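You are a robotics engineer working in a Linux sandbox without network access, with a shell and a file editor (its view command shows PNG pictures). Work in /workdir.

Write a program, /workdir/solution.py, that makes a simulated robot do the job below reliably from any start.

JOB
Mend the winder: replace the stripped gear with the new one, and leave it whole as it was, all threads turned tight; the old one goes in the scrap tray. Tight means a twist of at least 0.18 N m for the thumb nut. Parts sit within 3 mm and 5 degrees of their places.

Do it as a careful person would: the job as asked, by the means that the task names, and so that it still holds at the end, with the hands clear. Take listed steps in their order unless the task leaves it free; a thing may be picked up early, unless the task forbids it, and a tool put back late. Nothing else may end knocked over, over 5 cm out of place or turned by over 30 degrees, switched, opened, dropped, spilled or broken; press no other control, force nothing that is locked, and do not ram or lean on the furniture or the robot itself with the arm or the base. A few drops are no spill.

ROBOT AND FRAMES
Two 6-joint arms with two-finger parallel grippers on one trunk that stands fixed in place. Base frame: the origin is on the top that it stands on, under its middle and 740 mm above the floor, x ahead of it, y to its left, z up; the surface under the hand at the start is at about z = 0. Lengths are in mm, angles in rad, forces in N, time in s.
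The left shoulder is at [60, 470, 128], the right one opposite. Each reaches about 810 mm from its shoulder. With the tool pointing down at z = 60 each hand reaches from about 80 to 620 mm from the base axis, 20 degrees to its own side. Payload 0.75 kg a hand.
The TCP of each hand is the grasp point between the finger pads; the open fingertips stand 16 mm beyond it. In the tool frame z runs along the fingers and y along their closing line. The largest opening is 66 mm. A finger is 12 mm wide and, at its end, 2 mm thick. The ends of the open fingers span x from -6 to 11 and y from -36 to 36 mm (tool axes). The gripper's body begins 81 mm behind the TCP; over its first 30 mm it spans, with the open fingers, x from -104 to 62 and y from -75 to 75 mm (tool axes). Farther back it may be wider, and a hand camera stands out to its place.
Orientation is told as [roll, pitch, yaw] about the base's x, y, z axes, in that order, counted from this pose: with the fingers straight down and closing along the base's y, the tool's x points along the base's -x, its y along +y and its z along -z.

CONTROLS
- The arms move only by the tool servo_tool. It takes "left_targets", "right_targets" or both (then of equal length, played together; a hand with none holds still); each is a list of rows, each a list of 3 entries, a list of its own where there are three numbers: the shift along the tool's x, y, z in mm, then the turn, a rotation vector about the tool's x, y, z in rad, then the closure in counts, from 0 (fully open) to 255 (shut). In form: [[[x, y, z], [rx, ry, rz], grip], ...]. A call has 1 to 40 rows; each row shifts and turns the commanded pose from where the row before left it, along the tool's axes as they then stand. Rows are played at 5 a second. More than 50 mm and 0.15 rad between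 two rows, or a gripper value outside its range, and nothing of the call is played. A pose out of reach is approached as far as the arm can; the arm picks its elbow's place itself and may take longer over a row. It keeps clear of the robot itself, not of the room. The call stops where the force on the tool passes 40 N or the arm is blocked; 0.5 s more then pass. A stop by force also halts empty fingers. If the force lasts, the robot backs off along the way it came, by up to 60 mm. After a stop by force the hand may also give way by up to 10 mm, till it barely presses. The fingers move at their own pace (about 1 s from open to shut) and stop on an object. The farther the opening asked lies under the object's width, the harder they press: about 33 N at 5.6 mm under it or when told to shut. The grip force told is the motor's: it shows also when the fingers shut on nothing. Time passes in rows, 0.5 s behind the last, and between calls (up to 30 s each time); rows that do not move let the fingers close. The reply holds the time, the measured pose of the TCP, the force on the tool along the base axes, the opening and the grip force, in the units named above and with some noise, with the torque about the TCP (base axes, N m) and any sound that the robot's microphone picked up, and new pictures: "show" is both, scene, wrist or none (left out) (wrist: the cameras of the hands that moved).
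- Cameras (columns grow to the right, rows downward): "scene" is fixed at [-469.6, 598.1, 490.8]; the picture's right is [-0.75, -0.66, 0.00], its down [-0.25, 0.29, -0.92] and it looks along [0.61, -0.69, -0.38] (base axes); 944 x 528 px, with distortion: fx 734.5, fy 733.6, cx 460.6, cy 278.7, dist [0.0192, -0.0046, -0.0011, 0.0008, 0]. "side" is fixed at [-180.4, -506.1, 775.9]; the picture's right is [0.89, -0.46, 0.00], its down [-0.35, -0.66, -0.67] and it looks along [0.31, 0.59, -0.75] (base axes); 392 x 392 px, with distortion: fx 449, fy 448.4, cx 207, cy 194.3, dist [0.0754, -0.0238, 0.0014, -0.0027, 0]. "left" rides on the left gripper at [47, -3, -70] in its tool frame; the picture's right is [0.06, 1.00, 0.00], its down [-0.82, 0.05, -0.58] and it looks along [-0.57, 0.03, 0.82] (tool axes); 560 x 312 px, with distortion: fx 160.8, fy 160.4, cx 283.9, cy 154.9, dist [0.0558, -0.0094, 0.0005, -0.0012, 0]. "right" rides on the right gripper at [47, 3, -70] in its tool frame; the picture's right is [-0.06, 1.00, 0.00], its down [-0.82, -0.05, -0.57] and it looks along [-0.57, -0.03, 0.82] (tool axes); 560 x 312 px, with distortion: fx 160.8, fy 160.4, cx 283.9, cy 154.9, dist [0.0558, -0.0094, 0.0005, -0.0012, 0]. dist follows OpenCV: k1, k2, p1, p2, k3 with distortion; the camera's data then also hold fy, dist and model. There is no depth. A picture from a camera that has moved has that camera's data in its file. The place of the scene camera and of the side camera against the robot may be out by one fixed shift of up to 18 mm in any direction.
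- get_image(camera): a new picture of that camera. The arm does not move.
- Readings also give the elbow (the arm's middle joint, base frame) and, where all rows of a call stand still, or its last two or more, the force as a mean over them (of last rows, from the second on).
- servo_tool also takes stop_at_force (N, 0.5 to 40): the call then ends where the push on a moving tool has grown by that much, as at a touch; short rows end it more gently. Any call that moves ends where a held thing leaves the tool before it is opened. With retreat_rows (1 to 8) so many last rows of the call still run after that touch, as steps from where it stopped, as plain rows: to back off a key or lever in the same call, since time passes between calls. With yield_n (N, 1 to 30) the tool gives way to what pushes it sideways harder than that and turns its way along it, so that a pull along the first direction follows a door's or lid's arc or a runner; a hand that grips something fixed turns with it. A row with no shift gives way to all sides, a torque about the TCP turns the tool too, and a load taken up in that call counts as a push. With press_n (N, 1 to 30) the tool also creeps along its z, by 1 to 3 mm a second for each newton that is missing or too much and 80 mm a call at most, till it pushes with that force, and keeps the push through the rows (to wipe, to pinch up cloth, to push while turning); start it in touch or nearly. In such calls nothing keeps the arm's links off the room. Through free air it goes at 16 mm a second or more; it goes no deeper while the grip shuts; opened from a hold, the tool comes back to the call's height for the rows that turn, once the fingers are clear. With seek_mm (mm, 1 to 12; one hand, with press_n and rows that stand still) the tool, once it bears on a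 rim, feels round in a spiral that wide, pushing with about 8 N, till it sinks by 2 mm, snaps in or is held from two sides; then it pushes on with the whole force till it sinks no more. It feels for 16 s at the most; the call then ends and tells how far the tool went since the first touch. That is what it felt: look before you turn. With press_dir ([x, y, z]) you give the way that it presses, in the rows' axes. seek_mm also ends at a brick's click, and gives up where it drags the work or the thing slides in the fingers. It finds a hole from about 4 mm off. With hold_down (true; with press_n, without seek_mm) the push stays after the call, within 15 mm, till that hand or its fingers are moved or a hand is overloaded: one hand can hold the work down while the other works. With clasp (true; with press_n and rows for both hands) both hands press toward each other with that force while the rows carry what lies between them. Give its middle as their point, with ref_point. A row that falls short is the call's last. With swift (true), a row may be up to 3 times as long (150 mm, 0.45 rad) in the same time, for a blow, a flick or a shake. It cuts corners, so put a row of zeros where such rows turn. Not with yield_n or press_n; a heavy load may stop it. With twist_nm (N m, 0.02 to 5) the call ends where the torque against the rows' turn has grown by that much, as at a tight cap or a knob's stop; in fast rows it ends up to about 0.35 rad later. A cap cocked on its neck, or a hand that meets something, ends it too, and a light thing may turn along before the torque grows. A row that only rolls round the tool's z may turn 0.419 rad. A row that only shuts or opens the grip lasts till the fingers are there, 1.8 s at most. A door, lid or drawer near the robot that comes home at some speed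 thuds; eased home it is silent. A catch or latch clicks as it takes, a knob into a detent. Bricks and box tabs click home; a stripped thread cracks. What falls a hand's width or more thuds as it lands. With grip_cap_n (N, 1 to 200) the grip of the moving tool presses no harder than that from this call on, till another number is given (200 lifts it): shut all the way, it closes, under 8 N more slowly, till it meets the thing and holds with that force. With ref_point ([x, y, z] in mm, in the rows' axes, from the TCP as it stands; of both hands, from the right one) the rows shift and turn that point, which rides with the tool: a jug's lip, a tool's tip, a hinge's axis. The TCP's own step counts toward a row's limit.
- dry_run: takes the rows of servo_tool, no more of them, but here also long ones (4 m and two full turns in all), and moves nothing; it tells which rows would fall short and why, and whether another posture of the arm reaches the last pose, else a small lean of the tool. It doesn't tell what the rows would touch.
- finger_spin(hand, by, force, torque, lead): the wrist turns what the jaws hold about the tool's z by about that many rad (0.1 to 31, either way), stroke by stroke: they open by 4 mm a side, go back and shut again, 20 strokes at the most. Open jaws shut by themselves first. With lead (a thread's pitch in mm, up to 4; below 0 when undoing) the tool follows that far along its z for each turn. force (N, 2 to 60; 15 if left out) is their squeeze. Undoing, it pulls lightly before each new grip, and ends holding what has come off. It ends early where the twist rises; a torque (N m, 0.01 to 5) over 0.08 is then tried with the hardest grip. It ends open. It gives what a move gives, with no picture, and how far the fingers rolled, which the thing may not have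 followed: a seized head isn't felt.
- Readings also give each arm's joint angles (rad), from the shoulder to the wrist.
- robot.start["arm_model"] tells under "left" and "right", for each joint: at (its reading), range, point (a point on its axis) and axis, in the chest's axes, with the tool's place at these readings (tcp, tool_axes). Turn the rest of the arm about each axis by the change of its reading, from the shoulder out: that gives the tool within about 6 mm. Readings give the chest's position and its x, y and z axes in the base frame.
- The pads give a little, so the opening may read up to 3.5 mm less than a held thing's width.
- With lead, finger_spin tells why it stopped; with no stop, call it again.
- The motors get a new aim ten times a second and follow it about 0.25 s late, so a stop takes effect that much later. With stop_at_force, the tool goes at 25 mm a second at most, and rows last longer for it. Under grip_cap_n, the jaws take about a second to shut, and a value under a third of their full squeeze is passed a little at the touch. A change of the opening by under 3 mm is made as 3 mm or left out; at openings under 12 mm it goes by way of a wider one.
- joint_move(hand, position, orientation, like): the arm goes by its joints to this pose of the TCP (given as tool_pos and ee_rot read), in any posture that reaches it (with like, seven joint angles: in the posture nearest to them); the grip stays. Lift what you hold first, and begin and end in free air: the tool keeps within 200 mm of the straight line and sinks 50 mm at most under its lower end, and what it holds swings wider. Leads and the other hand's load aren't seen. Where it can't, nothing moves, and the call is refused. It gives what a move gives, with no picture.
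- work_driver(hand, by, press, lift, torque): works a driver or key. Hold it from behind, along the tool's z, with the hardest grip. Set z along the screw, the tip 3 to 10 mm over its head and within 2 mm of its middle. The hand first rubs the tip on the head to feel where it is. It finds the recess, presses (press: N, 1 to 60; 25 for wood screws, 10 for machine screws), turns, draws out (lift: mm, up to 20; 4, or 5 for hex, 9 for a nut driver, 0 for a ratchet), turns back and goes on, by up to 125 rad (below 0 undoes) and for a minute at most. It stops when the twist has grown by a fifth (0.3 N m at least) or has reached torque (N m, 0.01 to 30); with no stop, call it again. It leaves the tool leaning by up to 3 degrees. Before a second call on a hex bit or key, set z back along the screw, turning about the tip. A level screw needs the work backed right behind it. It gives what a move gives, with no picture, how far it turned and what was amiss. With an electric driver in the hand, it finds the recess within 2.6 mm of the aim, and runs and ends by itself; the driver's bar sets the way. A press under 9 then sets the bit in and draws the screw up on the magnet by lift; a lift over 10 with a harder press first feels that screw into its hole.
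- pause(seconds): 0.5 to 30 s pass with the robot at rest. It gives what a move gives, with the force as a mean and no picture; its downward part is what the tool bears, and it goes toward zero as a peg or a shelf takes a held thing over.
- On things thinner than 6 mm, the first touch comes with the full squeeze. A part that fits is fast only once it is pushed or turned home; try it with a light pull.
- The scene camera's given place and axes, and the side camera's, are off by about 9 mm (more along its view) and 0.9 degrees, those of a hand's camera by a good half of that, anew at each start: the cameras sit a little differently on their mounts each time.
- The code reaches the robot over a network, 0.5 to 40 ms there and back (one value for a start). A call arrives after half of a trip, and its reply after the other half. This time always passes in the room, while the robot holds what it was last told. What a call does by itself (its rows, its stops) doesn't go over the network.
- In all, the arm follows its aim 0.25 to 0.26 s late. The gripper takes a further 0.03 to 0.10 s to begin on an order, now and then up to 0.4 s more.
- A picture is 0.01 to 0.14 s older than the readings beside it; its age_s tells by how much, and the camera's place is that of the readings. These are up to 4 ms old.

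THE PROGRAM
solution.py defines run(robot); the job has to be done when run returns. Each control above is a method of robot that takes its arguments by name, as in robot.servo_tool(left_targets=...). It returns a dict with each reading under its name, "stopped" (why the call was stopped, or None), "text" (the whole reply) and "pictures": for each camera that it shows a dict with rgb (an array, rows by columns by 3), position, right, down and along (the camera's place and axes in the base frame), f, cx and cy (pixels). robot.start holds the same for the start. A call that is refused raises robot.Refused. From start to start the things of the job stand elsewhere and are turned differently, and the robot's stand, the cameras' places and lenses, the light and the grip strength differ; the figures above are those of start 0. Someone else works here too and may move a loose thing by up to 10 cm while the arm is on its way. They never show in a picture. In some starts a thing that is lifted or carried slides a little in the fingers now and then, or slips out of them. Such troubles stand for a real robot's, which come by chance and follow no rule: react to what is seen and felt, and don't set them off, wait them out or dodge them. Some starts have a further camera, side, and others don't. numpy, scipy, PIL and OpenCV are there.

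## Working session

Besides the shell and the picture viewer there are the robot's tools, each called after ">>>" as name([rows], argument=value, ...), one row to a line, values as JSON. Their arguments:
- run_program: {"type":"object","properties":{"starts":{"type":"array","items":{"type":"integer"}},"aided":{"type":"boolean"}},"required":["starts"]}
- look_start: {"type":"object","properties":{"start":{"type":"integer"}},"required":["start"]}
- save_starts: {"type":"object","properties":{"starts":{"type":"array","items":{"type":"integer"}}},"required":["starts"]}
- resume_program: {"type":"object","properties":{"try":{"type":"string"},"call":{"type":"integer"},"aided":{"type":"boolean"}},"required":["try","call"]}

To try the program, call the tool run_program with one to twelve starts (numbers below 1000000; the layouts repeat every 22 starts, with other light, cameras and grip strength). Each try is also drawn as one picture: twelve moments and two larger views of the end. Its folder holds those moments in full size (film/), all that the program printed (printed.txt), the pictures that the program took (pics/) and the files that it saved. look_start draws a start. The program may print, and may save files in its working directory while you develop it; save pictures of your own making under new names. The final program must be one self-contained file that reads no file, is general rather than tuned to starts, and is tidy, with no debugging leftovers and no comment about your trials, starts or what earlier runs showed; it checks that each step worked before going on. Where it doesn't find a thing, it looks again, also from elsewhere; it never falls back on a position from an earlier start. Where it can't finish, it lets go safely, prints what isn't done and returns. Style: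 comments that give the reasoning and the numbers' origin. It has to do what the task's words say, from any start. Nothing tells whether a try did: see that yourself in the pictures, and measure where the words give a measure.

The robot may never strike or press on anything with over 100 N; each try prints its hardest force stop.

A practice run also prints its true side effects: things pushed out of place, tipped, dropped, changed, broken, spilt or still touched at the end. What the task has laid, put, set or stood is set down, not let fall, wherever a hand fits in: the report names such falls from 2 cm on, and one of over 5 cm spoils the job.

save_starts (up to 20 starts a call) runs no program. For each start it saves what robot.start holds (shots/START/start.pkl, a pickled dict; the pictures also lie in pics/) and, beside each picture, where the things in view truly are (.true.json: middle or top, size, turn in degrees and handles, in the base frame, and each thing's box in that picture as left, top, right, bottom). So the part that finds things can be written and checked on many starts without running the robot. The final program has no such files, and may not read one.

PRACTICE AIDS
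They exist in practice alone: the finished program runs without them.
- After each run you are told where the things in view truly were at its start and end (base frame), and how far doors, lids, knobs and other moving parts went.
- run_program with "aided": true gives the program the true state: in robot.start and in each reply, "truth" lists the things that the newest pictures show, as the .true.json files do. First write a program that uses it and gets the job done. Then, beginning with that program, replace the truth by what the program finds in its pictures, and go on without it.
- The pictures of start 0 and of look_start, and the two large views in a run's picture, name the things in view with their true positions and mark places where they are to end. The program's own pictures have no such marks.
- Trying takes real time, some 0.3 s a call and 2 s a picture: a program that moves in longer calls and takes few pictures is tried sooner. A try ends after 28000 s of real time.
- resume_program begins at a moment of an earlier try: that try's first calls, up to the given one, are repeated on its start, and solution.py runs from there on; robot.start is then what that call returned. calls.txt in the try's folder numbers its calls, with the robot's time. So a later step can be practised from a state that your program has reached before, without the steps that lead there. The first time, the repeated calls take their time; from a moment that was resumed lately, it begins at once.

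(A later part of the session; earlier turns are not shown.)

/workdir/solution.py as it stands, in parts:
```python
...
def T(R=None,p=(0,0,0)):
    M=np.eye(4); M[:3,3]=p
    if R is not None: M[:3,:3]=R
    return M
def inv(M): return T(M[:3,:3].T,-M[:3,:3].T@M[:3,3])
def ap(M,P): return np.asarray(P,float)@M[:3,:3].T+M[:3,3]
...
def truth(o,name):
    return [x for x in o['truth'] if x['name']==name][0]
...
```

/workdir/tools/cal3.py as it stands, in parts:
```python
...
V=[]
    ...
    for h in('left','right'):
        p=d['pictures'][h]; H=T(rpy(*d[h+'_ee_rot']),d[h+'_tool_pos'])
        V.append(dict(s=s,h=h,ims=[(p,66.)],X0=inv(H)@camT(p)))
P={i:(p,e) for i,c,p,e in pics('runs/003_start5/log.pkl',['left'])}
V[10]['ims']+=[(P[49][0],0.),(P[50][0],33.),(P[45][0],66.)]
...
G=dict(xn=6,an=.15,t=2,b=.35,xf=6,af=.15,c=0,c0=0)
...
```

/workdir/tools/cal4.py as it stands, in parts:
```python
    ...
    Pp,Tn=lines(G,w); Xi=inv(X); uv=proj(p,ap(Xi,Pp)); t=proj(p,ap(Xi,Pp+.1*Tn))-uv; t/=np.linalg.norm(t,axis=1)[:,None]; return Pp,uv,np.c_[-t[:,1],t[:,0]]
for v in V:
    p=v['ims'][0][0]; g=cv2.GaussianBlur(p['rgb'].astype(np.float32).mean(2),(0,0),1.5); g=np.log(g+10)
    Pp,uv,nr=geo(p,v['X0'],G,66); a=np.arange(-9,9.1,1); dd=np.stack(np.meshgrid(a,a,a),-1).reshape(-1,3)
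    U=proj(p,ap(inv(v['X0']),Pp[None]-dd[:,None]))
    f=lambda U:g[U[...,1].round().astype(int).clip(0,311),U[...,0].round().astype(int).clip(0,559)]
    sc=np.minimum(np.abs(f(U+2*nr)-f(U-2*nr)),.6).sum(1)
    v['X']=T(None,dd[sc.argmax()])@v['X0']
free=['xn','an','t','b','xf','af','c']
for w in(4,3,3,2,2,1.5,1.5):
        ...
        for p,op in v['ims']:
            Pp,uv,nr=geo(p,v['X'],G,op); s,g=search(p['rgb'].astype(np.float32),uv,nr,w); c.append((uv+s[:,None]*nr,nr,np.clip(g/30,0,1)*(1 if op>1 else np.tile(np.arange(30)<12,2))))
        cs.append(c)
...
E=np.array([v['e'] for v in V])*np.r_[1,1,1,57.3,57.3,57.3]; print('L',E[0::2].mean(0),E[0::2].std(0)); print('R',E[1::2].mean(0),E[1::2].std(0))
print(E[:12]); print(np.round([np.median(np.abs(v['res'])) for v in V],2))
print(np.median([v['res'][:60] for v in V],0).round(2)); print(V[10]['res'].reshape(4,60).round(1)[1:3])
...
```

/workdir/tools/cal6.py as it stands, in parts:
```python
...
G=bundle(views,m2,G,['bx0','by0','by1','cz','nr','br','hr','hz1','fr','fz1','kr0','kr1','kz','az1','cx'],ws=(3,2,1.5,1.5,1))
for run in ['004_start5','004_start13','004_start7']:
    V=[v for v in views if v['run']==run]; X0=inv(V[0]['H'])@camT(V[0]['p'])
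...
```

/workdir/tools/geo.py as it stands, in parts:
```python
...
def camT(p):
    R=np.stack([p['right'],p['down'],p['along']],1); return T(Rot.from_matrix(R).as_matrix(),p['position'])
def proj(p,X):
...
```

```bash
cd /workdir; mkdir -p src
cat > src/a_math.py <<'EOF'
import cv2
import numpy as np
from scipy.spatial.transform import Rotation

# ---------------------------------------------------------------- poses

DOWN = np.diag([-1.0, 1.0, -1.0])  # tool axes with the fingers straight down at yaw 0


def rotation(vector):
    return cv2.Rodrigues(np.array(vector, float))[0]


def rotvec(matrix):
    return Rotation.from_matrix(matrix).as_rotvec()


def pose(position=(0, 0, 0), axes=None):
    m = np.eye(4)
    m[:3, 3] = position
    if axes is not None:
        m[:3, :3] = axes
    return m


def inverse(m):
    return pose(-m[:3, :3].T @ m[:3, 3], m[:3, :3].T)


def apply(m, points):
    return np.asarray(points, float) @ m[:3, :3].T + m[:3, 3]


def twist(x):
    """The pose for a shift x[:3] and a turn x[3:]."""
    return pose(x[:3], rotation(x[3:]))


def untwist(m):
    return np.r_[m[:3, 3], rotvec(m[:3, :3])]


def upright(x, y, z, yaw=0.0):
    return pose((x, y, z), rotation((0, 0, yaw)))


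def hand_at(x, y, z, yaw=0.0):
    return upright(x, y, z, yaw) @ pose(axes=DOWN)


def raised(m, dz):
    return pose((0, 0, dz)) @ m


def yaw_of(m):
    """Heading of a pose's y axis, which is the closing line of a hand."""
    return np.arctan2(-m[0, 1], m[1, 1])


def tilt_of(m):
    return np.arccos(np.clip(m[2, 2], -1, 1))


def wrap(angle, period=2 * np.pi):
    return (angle + period / 2) % period - period / 2


def spread(*deviations):
    """A covariance from standard deviations."""
    return np.diag(np.hstack(deviations).astype(float) ** 2)


def unit(v):
    return v / (np.linalg.norm(v, axis=-1, keepdims=True) + 1e-12)

EOF
cat > src/b_shapes.py <<'EOF'
# ---------------------------------------------------------------- solids
# A solid tells which of its edges can be seen from an eye point, and which
# lines of sight it blocks. Edges come as points, tangents and weights.


def _ray_ends(eye, points):
    """Lines of sight, and the share of each that ends just short of its point."""
    d = points - eye
    d = np.where(np.abs(d) < 1e-9, 1e-9, d)
    return d, 1 - 0.8 / np.linalg.norm(d, axis=1)


class Hull:
    """The convex solid normals . p <= offsets. It only ever blocks the view."""

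    def __init__(self, normals, offsets):
        scale = np.linalg.norm(normals, axis=1)
        self.normals = np.array(normals) / scale[:, None]
        self.offsets = np.array(offsets) / scale

    def edges(self, eye):
        return []

    def blocks(self, eye, points, margin):
        d, end = _ray_ends(eye, points)
        slope = d @ self.normals.T
        slope = np.where(np.abs(slope) < 1e-9, 1e-9, slope)
        t = (self.offsets + margin - self.normals @ eye) / slope
        enter = np.where(slope < 0, t, 0).max(1)
        return enter < np.minimum(np.where(slope > 0, t, 1).min(1), end)


class Box(Hull):
    def __init__(self, x, y, z, colour=None):
        self.lo, self.hi = np.array([x, y, z], float).T
        self.colour = colour
        super().__init__(np.vstack([np.eye(3), -np.eye(3)]), np.r_[self.hi, -self.lo])

    def edges(self, eye):
        found = []
        for a in range(3):
            b, c = (a + 1) % 3, (a + 2) % 3
            n = int(np.clip((self.hi[a] - self.lo[a]) / 4, 1, 40))
            for sb, sc in ((0, 0), (0, 1), (1, 0), (1, 1)):
                p = np.zeros((n, 3))
                p[:, a] = np.linspace(self.lo[a], self.hi[a], n + 2)[1:-1]
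                p[:, b], p[:, c] = (self.lo, self.hi)[sb][b], (self.lo, self.hi)[sc][c]
                faces = sum((eye[k] - p[0, k]) * (2 * s - 1) > 0 for k, s in ((b, sb), (c, sc)))
                if faces:
                    found.append((p, np.tile(np.eye(3)[a], (n, 1)), np.full(n, faces)))
        return found


class Round:
    """A cylinder or cone along z, of radius r[0] at z[0] and r[1] at z[1]."""

    def __init__(self, r, z, colour=None, at=(0, 0), rims=(True, True), sides=True):
        self.r, self.z = np.broadcast_to(np.array(r, float), 2), np.array(z, float)
        self.centre = np.array([at[0], at[1], 0.0])
        self.colour, self.rims, self.sides = colour, rims, sides
        self.flare = (self.r[1] - self.r[0]) / (self.z[1] - self.z[0])

    def edges(self, eye):
        found = []
        for r, z, sign, drawn in zip(self.r, self.z, (-1, 1), self.rims):
            if drawn:
                out, along = ring(int(np.clip(3 * r, 14, 48)))
                p = self.centre + r * out + [0, 0, z]
                faces = (((eye - p) * (out - [0, 0, self.flare])).sum(1) > 0) + int((eye[2] - z) * sign > 0)
                found.append((p[faces > 0], along[faces > 0], faces[faces > 0]))
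        e = eye - self.centre
        cos = (self.r[0] + self.flare * (e[2] - self.z[0])) / (np.hypot(e[0], e[1]) + 1e-9)
        n = int(np.clip((self.z[1] - self.z[0]) / 3, 0, 14))
        if self.sides and abs(cos) < 0.9 and n:
            for sign in (-1, 1):
                a = np.arctan2(e[1], e[0]) + sign * np.arccos(cos)
                ends = self.centre + np.c_[self.r * np.cos(a), self.r * np.sin(a), self.z]
                p = np.linspace(ends[0], ends[1], n + 2)[1:-1]
                found.append((p, np.tile(unit(ends[1] - ends[0]), (n, 1)), np.ones(n)))
        return found

    def blocks(self, eye, points, margin):
        d, end = _ray_ends(eye, points)
        t = (self.z[:, None] + [[-margin], [margin]] - eye[2]) / d[:, 2]
        t0, t1 = np.maximum(t.min(0), 0), np.minimum(t.max(0), end)
        e = (eye - self.centre)[:2]
        r0, dr = self.r[0] + margin + self.flare * (eye[2] - self.z[0]), self.flare * d[:, 2]
        a, b, c = (d[:, :2] ** 2).sum(1) - dr ** 2, d[:, :2] @ e - r0 * dr, e @ e - r0 ** 2
        t = np.array([t0, t1, np.clip(-b / np.where(np.abs(a) < 1e-9, 1e-9, a), t0, t1)])
        return (t0 < t1) & ((a * t * t + 2 * b * t + c).min(0) < 0)


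class Mouth:
    """The rim of a hole in a face that looks up."""

    def __init__(self, r, z, at=(0, 0)):
        self.r, self.centre = r, np.array([at[0], at[1], z], float)

    def edges(self, eye):
        out, along = ring(16)
        return [(self.centre + self.r * out, along, np.ones(16))] if eye[2] > self.centre[2] else []

    def blocks(self, eye, points, margin):
        return np.zeros(len(points), bool)


def ring(n):
    """Outward and tangent directions at n points round the z axis."""
    a = np.arange(n) * 2 * np.pi / n
    return np.c_[np.cos(a), np.sin(a), 0 * a], np.c_[-np.sin(a), np.cos(a), 0 * a]

EOF
cat > src/d_vision.py <<'EOF'
# ---------------------------------------------------------------- pictures


class Shot:
    """One picture with its lens. `camera` is the camera's pose in the world."""

    def __init__(self, picture):
        self.image = picture["rgb"].astype(np.float32)
        self.size = np.array(self.image.shape[1::-1])
        self.focal = np.array([picture["f"], picture.get("fy", picture["f"])], float)
        self.centre = np.array([picture["cx"], picture["cy"]], float)
        self.dist = np.array(picture.get("dist", np.zeros(5)), float)
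        axes = np.stack([picture["right"], picture["down"], picture["along"]], 1)
        self.told = pose(picture["position"], Rotation.from_matrix(axes).as_matrix())
        self.camera = self.told

    def project(self, points):
        """Pixels of points in the camera's frame; far outside for those out of view."""
        z = points[..., 2]
        x, y = points[..., 0] / np.maximum(z, 1e-3), points[..., 1] / np.maximum(z, 1e-3)
        r = np.minimum(x * x + y * y, 5.0)
        k1, k2, p1, p2, k3 = self.dist
        g = 1 + r * (k1 + r * (k2 + r * k3))
        bent = np.stack([x * g + 2 * p1 * x * y + p2 * (r + 2 * x * x),
                         y * g + p1 * (r + 2 * y * y) + 2 * p2 * x * y], -1)
        return np.where((z > 5)[..., None], np.clip(bent * self.focal + self.centre, -1e4, 1e4), -1e4)

    def pixels(self, points):
        return self.project(apply(inverse(self.camera), points))

    def inside(self, uv, border=3):
        return ((uv > border) & (uv < self.size - 1 - border)).all(-1)

    def sample(self, uv, layer=None):
        layer = self.image if layer is None else layer
        uv = np.asarray(uv, np.float32)
        flat = uv.reshape(-1, 2)
        flat = np.vstack([flat, np.zeros((-len(flat) % 512 + 512, 2), np.float32)]).reshape(-1, 512, 2)
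        values = cv2.remap(layer, flat, None, cv2.INTER_LINEAR, borderMode=cv2.BORDER_REPLICATE)
        return values.reshape((-1,) + layer.shape[2:])[:uv.size // 2].reshape(uv.shape[:-1] + layer.shape[2:])

    def normals(self, seen_from, points, tangents):
        """Pixels of edge points and the directions across the edges there."""
        uv = self.project(apply(seen_from, points))
        along = unit(self.project(apply(seen_from, points + 0.1 * tangents)) - uv)
        return uv, np.c_[-along[:, 1], along[:, 0]]

    def find_edges(self, uv, across, reach):
        """Offset and strength of the best colour step within `reach` pixels of each point."""
        s = np.arange(-reach - 1, reach + 1.01, 0.25)
        line = uv[:, None] + s[None, :, None] * across[:, None]
        along = np.c_[-across[:, 1], across[:, 0]][:, None]
        profile = sum(self.sample(line + k * along) for k in (-0.8, 0, 0.8)) / 3
        step = np.linalg.norm(profile[:, 5:] - profile[:, :-5], axis=2)
        s = (s[5:] + s[:-5]) / 2
        peak = (step[:, 1:-1] >= step[:, :-2]) & (step[:, 1:-1] > step[:, 2:])
        merit = np.sqrt(step[:, 1:-1]) * peak * np.exp(-0.5 * (s[1:-1] / reach) ** 2)
        i, k = merit.argmax(1) + 1, np.arange(len(uv))
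        a, b, c = step[k, i - 1], step[k, i], step[k, i + 1]
        offset = s[i] + 0.25 * np.clip(0.5 * (a - c) / np.minimum(a - 2 * b + c, -1e-6), -1, 1)
        return offset, b * (merit.max(1) > 0)


def hidden(camera, points, bodies, margin):
    """Which world points lie behind one of the bodies, given as (solids, pose)."""
    mask = np.zeros(len(points), bool)
    for solids, where in bodies:
        back = inverse(where)
        eye, local = apply(back, camera[:3, 3]), apply(back, points)
        for solid in solids:
            mask |= solid.blocks(eye, local, margin)
    return mask


def outline(shot, bodies, blockers):
    """The edges of the bodies that show in the shot: world points, tangents, weights."""
    points, tangents, faces = [np.zeros((0, 3))], [np.zeros((0, 3))], [[]]
    for solids, where in bodies:
        eye = apply(inverse(where), shot.camera[:3, 3])
        for solid in solids:
            for p, t, f in solid.edges(eye):
                points.append(apply(where, p))
                tangents.append(t @ where[:3, :3].T)
                faces.append(f)
    points, tangents, faces = np.vstack(points), np.vstack(tangents), np.concatenate(faces)
    keep = shot.inside(shot.pixels(points))
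    keep[keep] = ~(hidden(shot.camera, points[keep], bodies, -0.1)
                   | hidden(shot.camera, points[keep], blockers, 1.5))
    # A crease between two faces of one colour is fainter than a silhouette.
    return points[keep], tangents[keep], np.where(faces[keep] == 1, 1.0, 0.3)


class Fit:
    """A pose found in a picture, its covariance, and the share of the outline that matched."""

    def __init__(self, where, covariance, match, count):
        self.pose, self.covariance, self.match, self.count = where, covariance, match, count


def align(shot, edges_at, start, prior, covariance, reaches):
    """Move a pose until its outline lies on the picture's edges.

    edges_at(pose) gives the outline in the world. The pose is held near `prior`
    by `covariance`, which is told in the pose's own axes.
    """
    where, stiffness = start, np.linalg.inv(covariance)
    information, to_camera = stiffness, inverse(shot.camera)
    match, count = 0.0, 0
    for reach in reaches:
        points, tangents, weights = edges_at(where)
        if len(points) < 6:
            return Fit(prior, covariance, 0.0, 0)
        uv, across = shot.normals(to_camera, points, tangents)
        offset, strength = shot.find_edges(uv, across, reach)
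        goal, local = uv + offset[:, None] * across, apply(inverse(where), points)
        trust = weights * np.clip((strength - 4) / 20, 0, 1)  # grain makes steps of about 4 grey levels
        for _ in range(3):
            def miss(m):
                return ((shot.project(apply(to_camera @ m, local)) - goal) * across).sum(1)
            r = miss(where)
            slope = np.stack([(miss(where @ twist(d)) - r) / d.sum()
                              for d in np.diag([1e-2] * 3 + [1e-4] * 3)], 1)
            # Neighbouring points err alike, so each counts as good to only 0.6 pixel.
            w = trust / (1 + (r / (0.4 * reach)) ** 2) ** 2 / 0.6 ** 2
            information = stiffness + slope.T @ (slope * w[:, None])
            pull = slope.T @ (w * r) + stiffness @ untwist(inverse(prior) @ where)
            where = where @ twist(-np.linalg.solve(information, pull))
        count = len(points)
        match = (weights * (strength > 6) * (np.abs(miss(where)) < 0.8)).sum() / weights.sum()
    return Fit(where, np.linalg.inv(information), match, count)

EOF
cat > src/e_arm.py <<'EOF'
# ---------------------------------------------------------------- arms


class Chain:
    """Kinematics of one arm in the base frame, from the robot's own arm model."""

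    JOINTS = [0, 1, 3, 4, 5, 6]  # the third joint of the model is a dummy

    def __init__(self, start, side):
        model = start["arm_model"][side]
        chest = pose(start["chest position"], np.array(start["chest axes"]).T)
        self.at = np.array(model["at"])[self.JOINTS]
        self.limits = np.array(model["range"])[self.JOINTS]
        self.axes = unit(np.array(model["axis"])[self.JOINTS]) @ chest[:3, :3].T
        self.points = apply(chest, np.array(model["point"])[self.JOINTS])
        axes = Rotation.from_matrix(np.array(model["tool_axes"]).T).as_matrix()
        self.tool = chest @ pose(model["tcp"], axes)

    def forward(self, q):
        """The tool's pose and its Jacobian (shift and turn per joint, base axes)."""
        m, axes, points = np.eye(4), [], []
        for axis, point, angle in zip(self.axes, self.points, q - self.at):
            axes.append(m[:3, :3] @ axis)
            points.append(apply(m, point))
            r = rotation(axis * angle)
            m = m @ pose(point - r @ point, r)
        tool, axes = m @ self.tool, np.array(axes)
        return tool, np.vstack([np.cross(axes, tool[:3, 3] - np.array(points)).T, axes.T])

    def solve(self, goal, q):
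        """Joint angles near q that give the pose, or None."""
        for _ in range(40):
            tool, jacobian = self.forward(q)
            error = np.r_[goal[:3, 3] - tool[:3, 3], rotvec(goal[:3, :3] @ tool[:3, :3].T)]
            if np.abs(error * LEVERS).max() < 0.01:
                return q
            step = np.linalg.lstsq(jacobian, error, rcond=None)[0]
            q = q + step * min(1.0, 0.4 / np.abs(step).max())
        return None


LEVERS = np.array([1, 1, 1, 100, 100, 100.0])  # makes turns comparable with shifts, in mm


class Unreachable(Exception):
    pass


class Arm:
    """One arm, moved in the world frame by where its fingers truly are.

    The motors' readings are off by a few degrees. A Kalman filter, fed by every
    picture of the winder, keeps these errors in `state`:
    joint offsets, sag of shoulder and elbow, the base's place in the world, the
    fingers' place on the wrist, and a small rest that holds only nearby.
    """

    OFFSETS, SAG, BASE, TOOL, REST = slice(0, 6), slice(6, 8), slice(8, 11), slice(11, 17), slice(17, 23)
    REST_SPREAD = spread([0.5] * 3, [0.002] * 3)

    def __init__(self, robot, side):
        self.robot, self.side = robot, side
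        self.chain = Chain(robot.start, side)
        self.base = np.eye(4)
        self.state = np.zeros(23)
        self.doubt = spread([0.015, 0.02, 0.02, 0.05, 0.04, 0.05], [0.02] * 2, [15, 15, 0.04],
                            [0.8] * 3, [0.004] * 3, [0.5] * 3, [0.002] * 3)
        # A joint rests this far from its aim after moving down or up: friction holds it.
        self.band = np.array([[-6, 3], [-24, 7], [-8, 8], [-1, 8], [-6, 5], [-6, 1]]) / 1000
        self.grip, self.q = 0, None
        self.read(robot.start)
        self.aim = self.reading
        self.mount = inverse(self.reading) @ Shot(robot.start["pictures"][side]).told
        self.fixed_at = self.q

    def read(self, reply):
        side = self.side
        self.reply = reply
        turn = Rotation.from_euler("xyz", reply[side + "_ee_rot"]).as_matrix()
        self.reading = pose(reply[side + "_tool_pos"], turn @ DOWN)
        joints = np.array(reply[side + "_joint angles"])[Chain.JOINTS]
        solved = self.chain.solve(self.reading, joints)
        self.q = joints if solved is None else solved
        self.width = reply[side + "_gripper_width"]
        self.force = np.array(reply[side + "_ft_force"])
        self.torque = np.array(reply[side + "_ft_torque"])

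    # ------------------------------------------------------------ where the hand is

    def _bend(self, q, state):
        """True less read joint angles. Sag grows with the hand's lever about the joint."""
        bend = state[self.OFFSETS].copy()
        bend[1:3] += state[self.SAG] * self.chain.forward(q)[1][2, 1:3] / 400
        return bend

    def _ends(self, state):
        x, y, yaw = state[self.BASE]
        return upright(x, y, 0, yaw) @ self.base, twist(state[self.TOOL] + state[self.REST])

    def hand(self, q=None, state=None):
        q, state = self.q if q is None else q, self.state if state is None else state
        base, tool = self._ends(state)
        return base @ self.chain.forward(q + self._bend(q, state))[0] @ tool

    def joints_for(self, goal, near):
        """The readings at which the hand truly has this pose."""
        base, tool = self._ends(self.state)
        q = self.chain.solve(inverse(base) @ goal @ inverse(tool), near + self._bend(near, self.state))
        if q is None:
            raise Unreachable()
        return q - self._bend(q - self._bend(q, self.state), self.state)

    def predict(self):
        """The camera's pose, its covariance, and its change with the state (camera axes)."""
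        moved = untwist(inverse(self.hand(self.fixed_at)) @ self.hand()) * LEVERS
        keep = np.ones(23)
        keep[self.REST] = np.exp(-np.linalg.norm(moved) / 150 - 0.03)
        self.state, self.fixed_at = self.state * keep, self.q
        self.doubt = self.doubt * np.outer(keep, keep)
        self.doubt[self.REST, self.REST] += (1 - keep[-1] ** 2) * self.REST_SPREAD
        camera = self.hand() @ self.mount
        slope = np.stack([untwist(inverse(camera) @ self.hand(state=self.state + d) @ self.mount) / 1e-5
                          for d in 1e-5 * np.eye(23)], 1)
        return camera, slope @ self.doubt @ slope.T, slope

    def correct(self, shift, before, after, slope):
        """Take in that the camera's pose moved by `shift` and its covariance shrank."""
        gain = self.doubt @ slope.T @ np.linalg.inv(before)
        self.state = self.state + gain @ shift
        self.doubt = self.doubt - gain @ (before - after) @ gain.T

    # ------------------------------------------------------------ moving

    def play(self, aims, show=False, rest=1, **options):
        """Aim the motors at these joint angles, one set a row."""
        rows = []
        for q in aims:
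            goal = self.chain.forward(q)[0]
            change = untwist(inverse(self.aim) @ goal)
            parts = int(max(np.linalg.norm(change[:3]) / 49, np.linalg.norm(change[3:]) / 0.149)) + 1
            for left in range(parts, 0, -1):
                step = untwist(inverse(self.aim) @ goal) / left
                rows.append([step[:3].tolist(), step[3:].tolist(), self.grip])
                self.aim = self.aim @ twist(step)
        rows += [[[0, 0, 0], [0, 0, 0], self.grip]] * rest
        while rows:
            batch, rows = rows[:40], rows[40:]
            self.read(self.robot.servo_tool(**{self.side + "_targets": batch}, **options,
                                            show="wrist" if show and not rows else "none"))
            if self.reply["stopped"]:
                self.forget_aim()
                return False
        return True

    def forget_aim(self):
        """After a stop the robot aims at about where the hand has come to rest."""
        self.aim = self.reading

    def path(self, goals, step):
        """Joint angles along straight lines through the goals, easing in and out."""
        here, track = self.hand(), [self.q]
        for goal in goals:
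            shift = goal[:3, 3] - here[:3, 3]
            swing = wrap(yaw_of(goal) - yaw_of(here))
            # Turn the way round that the wrist's range allows.
            roll = self.joints_for(goal, track[-1])[5]
            swing += 2 * np.pi * self.ROLL * np.round((wrap(roll) - roll) / (2 * np.pi))
            lean = rotvec(here[:3, :3].T @ rotation((0, 0, -swing)) @ goal[:3, :3])
            n = int(max(np.linalg.norm(shift) / step, np.hypot(swing, np.linalg.norm(lean)) / 0.11)) + 1
            pace = np.minimum(1, np.minimum(np.arange(n + 1), np.arange(n + 1)[::-1]) * 0.5 + 0.5)
            for f in np.cumsum(pace)[n == 1:] / pace.sum():
                axes = rotation((0, 0, swing * f)) @ here[:3, :3] @ rotation(lean * f)
                track.append(self.joints_for(pose(here[:3, 3] + shift * f, axes), track[-1]))
            here = goal
        return np.array(track)

    @property
    def ROLL(self):
        return np.sign(self.chain.forward(self.q)[1][5, 5])

    def follow(self, track, learn=True, **options):
        """Run the joints along the track, each aimed ahead by what its friction holds back."""
        steps = np.diff(track, axis=0)
        way = np.sign(steps) * (np.abs(steps) * len(steps) > 0.001)
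        middle, half = self.band.mean(1), np.diff(self.band, axis=1)[:, 0] / 2
        aims = np.vstack([track[0] + middle + 0.7 * half * way[0], track[1:] + middle + half * way])
        done = self.play(aims, **options)
        if done and learn:
            for j in np.flatnonzero(way[-1]):
                side = int(way[-1, j] > 0)
                miss = np.clip(track[-1, j] - self.q[j], -0.015, 0.015)
                self.band[j, side] += 0.5 * miss
                self.band[j, 1 - side] += 0.15 * miss
                self.band[j] = np.sort(self.band[j])
        return done

    def move(self, *goals, step=30, **options):
        return self.follow(self.path(goals, step), **options)

    def settle(self, goal, tip=(0, 0, 0), within=(0.4, 0.8, 0.012), tries=10):
        """Nudge the hand until the point `tip` (tool frame) is where `goal` has it.

        `within` bounds the miss sideways, in height and in angle. Small misses are
        left to the light joints, as the shoulder jerks by millimetres when it starts.
        """
        scale = np.repeat(within, (2, 1, 3))
        for _ in range(tries):
            def miss(q):
                hand = self.hand(q)
                return np.r_[apply(goal, tip) - apply(hand, tip), rotvec(goal[:3, :3] @ hand[:3, :3].T)] / scale
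            error = miss(self.q)
            if max(np.hypot(*error[:2]), abs(error[2]), np.linalg.norm(error[3:])) < 1:
                return True
            slope = np.stack([(error - miss(self.q + d)) / 1e-4 for d in 1e-4 * np.eye(6)], 1)
            best = None
            for bits in range(1, 64):
                use = np.array([bits >> j & 1 for j in range(6)], bool)
                change = np.zeros(6)
                change[use] = np.linalg.lstsq(slope[:, use], error, rcond=None)[0]
                cost = ((error - slope @ change) ** 2).sum() + ((slope * JERK)[:, use] ** 2).sum()
                if best is None or cost < best[0]:
                    best = cost, change
            self.follow(np.array([self.q, self.q + best[1]]), rest=0)
        return False

    def set_grip(self, width, rest=1, **options):
        """Open or shut to a width in mm."""
        self.grip = int(np.clip(round(255 * (1 - width / 66)), 0, 255))
        return self.play([], rest=rest, **options)


JERK = np.array([1.0, 1.5, 1.5, 1.2, 1.2, 1.5]) / 1000  # scatter of each joint's stop, rad

EOF
cat > tools/dev.py <<'EOF'

# ======== development harness ========
import pickle, time
np.set_printoptions(precision=2, suppress=True, linewidth=200)
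LOG=[]; NOTE=[]
class Spy:
    def __init__(s,robot): s._r=robot; s.start=robot.start; s.Refused=robot.Refused; s.truth={}; s._see(robot.start); LOG.append(dict(name='start',out=robot.start,args={}))
    def _see(s,o):
        for t in o.get('truth',[]): s.truth[t['name']]=t
    def __getattr__(s,n):
        def f(*a,**k):
            o=getattr(s._r,n)(*a,**k); LOG.append(dict(name=n,args=k,out=o)); s._see(o)
            for l in o['text'].split('\n'):
                if not l.startswith(('t:','left','right','chest','taken')): print(f'   [{len(LOG)-1}] >',l[:300])
            return o
        return f
def say(*a): print(f'[{len(LOG)-1}]',*a)
def note(**k): LOG[-1].setdefault('notes',[]).append(k)
EOF
cat > tools/build.sh <<'EOF'
#!/bin/sh
# build.sh [experiment]  -> solution.py
cd /workdir; cat src/*.py > solution.py
if [ -n "$1" ]; then cat tools/dev.py "$1" >> solution.py; fi
cp solution.py tools/sol.py; python3 -m py_compile solution.py
EOF
chmod +x tools/build.sh
cat > tools/cal7.py <<'EOF'
# finger shape, with several openings and kinematic mounts as priors
from cal3 import *
exec(open('/workdir/tools/cal4.py').read().split("for v in V:\n    p=v['ims'][0][0]; g=")[0].split('\n',3)[3])
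for s,run in((5,'004_start5'),(13,'004_start13'),(7,'004_start7')):
    L=pickle.load(open('runs/'+run+'/log.pkl','rb')); V[2*s]['ims']=V[2*s]['ims'][:1]+[(e['out']['pictures']['left'],e['out']['left_gripper_width']) for e in L[1:] if e['tag']=='rep']
src=open('/workdir/tools/cal4.py').read(); src="for v in V:\n    p=v['ims'][0][0]; g="+src.split("for v in V:\n    p=v['ims'][0][0]; g=")[1].split("print(E[:12])")[0]
src=src.replace("(1 if op>1 else np.tile(np.arange(30)<12,2))","np.tile((np.arange(30)!=26)*(np.arange(30)<12 if op<20 else 1),2)*(1 if len(v['ims'])==1 else 3)").replace("ap(inv(v['X0']),Pp[None]-dd[:,None])","ap(inv(v['X0']),Pp[None]-dd[:,None]@v['X0'][:3,:3].T*[1,1,1])").replace("T(None,dd[sc.argmax()])@v['X0']","v['X0']@T(None,dd[sc.argmax()])").replace("dd=np.stack(np.meshgrid(a,a,a),-1)","dd=np.stack(np.meshgrid(a,a,a*2),-1)").replace("[1/9]*3","[1/16,1/16,1/36]")
G.update({'xn': 8.793, 'an': 0.21, 't': 0.887, 'b': 0.401, 'xf': 1.4, 'af': 0.33, 'c': 0.083})
src=src.replace("free=['xn','an','t','b','xf','af','c']","free=['xn','an','t','b','xf','af','c','c0']")
exec(src)
for s in(5,13,7): print(s,V[2*s]['e']*[1,1,1,57.3,57.3,57.3],[o for _,o in V[2*s]['ims']]); print(np.array([[np.median(r[a]) for a in(slice(0,4),slice(8,12),slice(12,16),slice(22,26),slice(27,30),slice(30,34),slice(38,42),slice(42,46),slice(52,56),slice(57,60))] for r in V[2*s]['res'].reshape(-1,60)]).round(2))
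EOF
python3 tools/cal7.py | tail -n +8
```

```text
{'xn': 9.006, 'an': 0.197, 't': 1.871, 'b': 0.44, 'xf': 0.894, 'af': 0.363, 'c': 0.1, 'c0': -0.029}
L [ 0.107  0.512 -0.09  -0.004  0.294 -0.016] [3.469 3.462 6.367 0.291 0.209 0.312]
R [ 0.291 -0.984  1.542  0.013 -0.137  0.068] [2.663 3.416 7.484 0.323 0.251 0.392]
5 [-5.715 -5.06  -4.42   0.388  0.359  0.303] [66.0, 66.0, 53.0, 40.0, 27.0, 14.0, 4.0]
[[-0.1  -0.05  0.15  0.11 -0.58 -0.02  0.06  0.08 -0.02  0.04]
 [-0.28  0.05 -0.04  0.11 -0.13 -0.04  0.07  0.06  0.04  0.09]
 [-0.11  0.01 -0.04  0.1  -0.15 -0.02  0.02  0.01  0.09  0.12]
 [-0.12 -0.   -0.03 -0.05  0.09 -0.06 -0.09 -0.01  0.08  0.08]
 [ 0.02 -0.13 -0.03  0.1  -0.12 -0.14 -0.12 -0.04  0.14  0.16]
 [-0.06 -0.07 -0.06 -0.03  0.02 -0.12 -0.18 -0.05  0.16  0.1 ]
 [ 0.02 -0.1  -0.02 -0.83  0.1  -0.2  -0.2   0.08  0.19 -0.04]]
13 [-0.509  0.826  1.343  0.71   0.336 -0.207] [66.0, 65.9, 53.0, 40.0, 27.0, 14.1, 4.0]
[[ 0.02  0.04  0.13  0.03 -0.31 -0.04 -0.05  0.13 -0.52  0.07]
 [-0.05  0.03  0.09  0.06 -0.29  0.02 -0.01  0.03  0.24  0.  ]
 [-0.13  0.04 -0.01  0.08 -0.21 -0.09 -0.11 -0.06  0.01  0.06]
 [-0.08  0.01  0.02  0.01 -0.14 -0.04 -0.1  -0.03  0.14  0.16]
 [-0.13 -0.16 -0.14 -0.08  0.21 -0.11 -0.21 -0.07  0.06  0.12]
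 [-0.12 -0.12 -0.14 -0.19  0.11 -0.19  0.21  0.14  0.08  0.06]
 [-0.18 -0.14 -0.1  -0.28  0.1  -0.26  0.72  0.11  0.17 -0.12]]
7 [ 3.649  0.003 -0.506 -0.146  0.323 -0.288] [66.0, 65.9, 53.1, 40.0, 27.0, 14.0, 4.1]
[[-0.03  0.03  0.16  0.11 -0.06 -0.05  0.06  0.05  0.03  0.11]
 [-0.11  0.01 -0.08  0.02  0.03  0.01  0.12  0.15  0.2  -0.02]
 [-0.04  0.02  0.11  0.18 -0.16 -0.05 -0.02 -0.1  -0.03  0.17]
 [-0.08 -0.1   0.01 -0.04  0.07 -0.08 -0.03 -0.05  0.1   0.06]
 [-0.09 -0.13  0.04 -0.03  0.14 -0.17 -0.13  0.03  0.03  0.11]
 [-0.11 -0.09 -0.   -0.08  0.13 -0.12 -0.22 -0.05  0.17  0.12]
 [-0.06 -0.03  0.15  0.   -0.34 -0.27 -0.27 -0.02 -0.04 -0.05]]
```

```bash
cd /workdir; ls; wc -l src/* tools/*; cat src/a_math.py src/b_shapes.py
```

```text
pics
runs
shots
solution.py
src
start0
tools
   75 src/a_math.py
  111 src/b_shapes.py
  131 src/d_vision.py
  233 src/e_arm.py
   11 tools/an1.py
   13 tools/an2.py
   13 tools/an3.py
    5 tools/build.sh
   53 tools/bundle.py
   12 tools/cal1.py
   18 tools/cal2.py
   28 tools/cal3.py
   40 tools/cal4.py
   38 tools/cal5.py
   19 tools/cal6.py
   11 tools/cal7.py
   18 tools/dev.py
   67 tools/exp_head.py
   82 tools/geo.py
   15 tools/kin.py
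   20 tools/mont.py
   13 tools/zoom.py
 1026 total
import cv2
import numpy as np
from scipy.spatial.transform import Rotation

# ---------------------------------------------------------------- poses

DOWN = np.diag([-1.0, 1.0, -1.0])  # tool axes with the fingers straight down at yaw 0


def rotation(vector):
    return cv2.Rodrigues(np.array(vector, float))[0]


def rotvec(matrix):
    return Rotation.from_matrix(matrix).as_rotvec()


def pose(position=(0, 0, 0), axes=None):
    m = np.eye(4)
    m[:3, 3] = position
    if axes is not None:
        m[:3, :3] = axes
    return m


def inverse(m):
    return pose(-m[:3, :3].T @ m[:3, 3], m[:3, :3].T)


def apply(m, points):
    return np.asarray(points, float) @ m[:3, :3].T + m[:3, 3]


def twist(x):
    """The pose for a shift x[:3] and a turn x[3:]."""
    return pose(x[:3], rotation(x[3:]))


def untwist(m):
    return np.r_[m[:3, 3], rotvec(m[:3, :3])]


def upright(x, y, z, yaw=0.0):
    return pose((x, y, z), rotation((0, 0, yaw)))


def hand_at(x, y, z, yaw=0.0):
    return upright(x, y, z, yaw) @ pose(axes=DOWN)


def raised(m, dz):
    return pose((0, 0, dz)) @ m


def yaw_of(m):
    """Heading of a pose's y axis, which is the closing line of a hand."""
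    return np.arctan2(-m[0, 1], m[1, 1])


def tilt_of(m):
    return np.arccos(np.clip(m[2, 2], -1, 1))


def wrap(angle, period=2 * np.pi):
    return (angle + period / 2) % period - period / 2


def spread(*deviations):
    """A covariance from standard deviations."""
    return np.diag(np.hstack(deviations).astype(float) ** 2)


def unit(v):
    return v / (np.linalg.norm(v, axis=-1, keepdims=True) + 1e-12)

# ---------------------------------------------------------------- solids
# A solid tells which of its edges can be seen from an eye point, and which
# lines of sight it blocks. Edges come as points, tangents and weights.


def _ray_ends(eye, points):
    """Lines of sight, and the share of each that ends just short of its point."""
    d = points - eye
    d = np.where(np.abs(d) < 1e-9, 1e-9, d)
    return d, 1 - 0.8 / np.linalg.norm(d, axis=1)


class Hull:
    """The convex solid normals . p <= offsets. It only ever blocks the view."""

    def __init__(self, normals, offsets):
        scale = np.linalg.norm(normals, axis=1)
        self.normals = np.array(normals) / scale[:, None]
        self.offsets = np.array(offsets) / scale

    def edges(self, eye):
        return []

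    def blocks(self, eye, points, margin):
        d, end = _ray_ends(eye, points)
        slope = d @ self.normals.T
        slope = np.where(np.abs(slope) < 1e-9, 1e-9, slope)
        t = (self.offsets + margin - self.normals @ eye) / slope
        enter = np.where(slope < 0, t, 0).max(1)
        return enter < np.minimum(np.where(slope > 0, t, 1).min(1), end)


class Box(Hull):
    def __init__(self, x, y, z, colour=None):
        self.lo, self.hi = np.array([x, y, z], float).T
        self.colour = colour
        super().__init__(np.vstack([np.eye(3), -np.eye(3)]), np.r_[self.hi, -self.lo])

    def edges(self, eye):
        found = []
        for a in range(3):
            b, c = (a + 1) % 3, (a + 2) % 3
            n = int(np.clip((self.hi[a] - self.lo[a]) / 4, 1, 40))
            for sb, sc in ((0, 0), (0, 1), (1, 0), (1, 1)):
                p = np.zeros((n, 3))
                p[:, a] = np.linspace(self.lo[a], self.hi[a], n + 2)[1:-1]
                p[:, b], p[:, c] = (self.lo, self.hi)[sb][b], (self.lo, self.hi)[sc][c]
                faces = sum((eye[k] - p[0, k]) * (2 * s - 1) > 0 for k, s in ((b, sb), (c, sc)))
                if faces:
                    found.append((p, np.tile(np.eye(3)[a], (n, 1)), np.full(n, faces)))
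        return found


class Round:
    """A cylinder or cone along z, of radius r[0] at z[0] and r[1] at z[1]."""

    def __init__(self, r, z, colour=None, at=(0, 0), rims=(True, True), sides=True):
        self.r, self.z = np.broadcast_to(np.array(r, float), 2), np.array(z, float)
        self.centre = np.array([at[0], at[1], 0.0])
        self.colour, self.rims, self.sides = colour, rims, sides
        self.flare = (self.r[1] - self.r[0]) / (self.z[1] - self.z[0])

    def edges(self, eye):
        found = []
        for r, z, sign, drawn in zip(self.r, self.z, (-1, 1), self.rims):
            if drawn:
                out, along = ring(int(np.clip(3 * r, 14, 48)))
                p = self.centre + r * out + [0, 0, z]
                faces = (((eye - p) * (out - [0, 0, self.flare])).sum(1) > 0) + int((eye[2] - z) * sign > 0)
                found.append((p[faces > 0], along[faces > 0], faces[faces > 0]))
        e = eye - self.centre
        cos = (self.r[0] + self.flare * (e[2] - self.z[0])) / (np.hypot(e[0], e[1]) + 1e-9)
        n = int(np.clip((self.z[1] - self.z[0]) / 3, 0, 14))
        if self.sides and abs(cos) < 0.9 and n:
            for sign in (-1, 1):
                a = np.arctan2(e[1], e[0]) + sign * np.arccos(cos)
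                ends = self.centre + np.c_[self.r * np.cos(a), self.r * np.sin(a), self.z]
                p = np.linspace(ends[0], ends[1], n + 2)[1:-1]
                found.append((p, np.tile(unit(ends[1] - ends[0]), (n, 1)), np.ones(n)))
        return found

    def blocks(self, eye, points, margin):
        d, end = _ray_ends(eye, points)
        t = (self.z[:, None] + [[-margin], [margin]] - eye[2]) / d[:, 2]
        t0, t1 = np.maximum(t.min(0), 0), np.minimum(t.max(0), end)
        e = (eye - self.centre)[:2]
        r0, dr = self.r[0] + margin + self.flare * (eye[2] - self.z[0]), self.flare * d[:, 2]
        a, b, c = (d[:, :2] ** 2).sum(1) - dr ** 2, d[:, :2] @ e - r0 * dr, e @ e - r0 ** 2
        t = np.array([t0, t1, np.clip(-b / np.where(np.abs(a) < 1e-9, 1e-9, a), t0, t1)])
        return (t0 < t1) & ((a * t * t + 2 * b * t + c).min(0) < 0)


class Mouth:
    """The rim of a hole in a face that looks up."""

    def __init__(self, r, z, at=(0, 0)):
        self.r, self.centre = r, np.array([at[0], at[1], z], float)

    def edges(self, eye):
        out, along = ring(16)
        return [(self.centre + self.r * out, along, np.ones(16))] if eye[2] > self.centre[2] else []

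    def blocks(self, eye, points, margin):
        return np.zeros(len(points), bool)


def ring(n):
    """Outward and tangent directions at n points round the z axis."""
    a = np.arange(n) * 2 * np.pi / n
    return np.c_[np.cos(a), np.sin(a), 0 * a], np.c_[-np.sin(a), np.cos(a), 0 * a]
```

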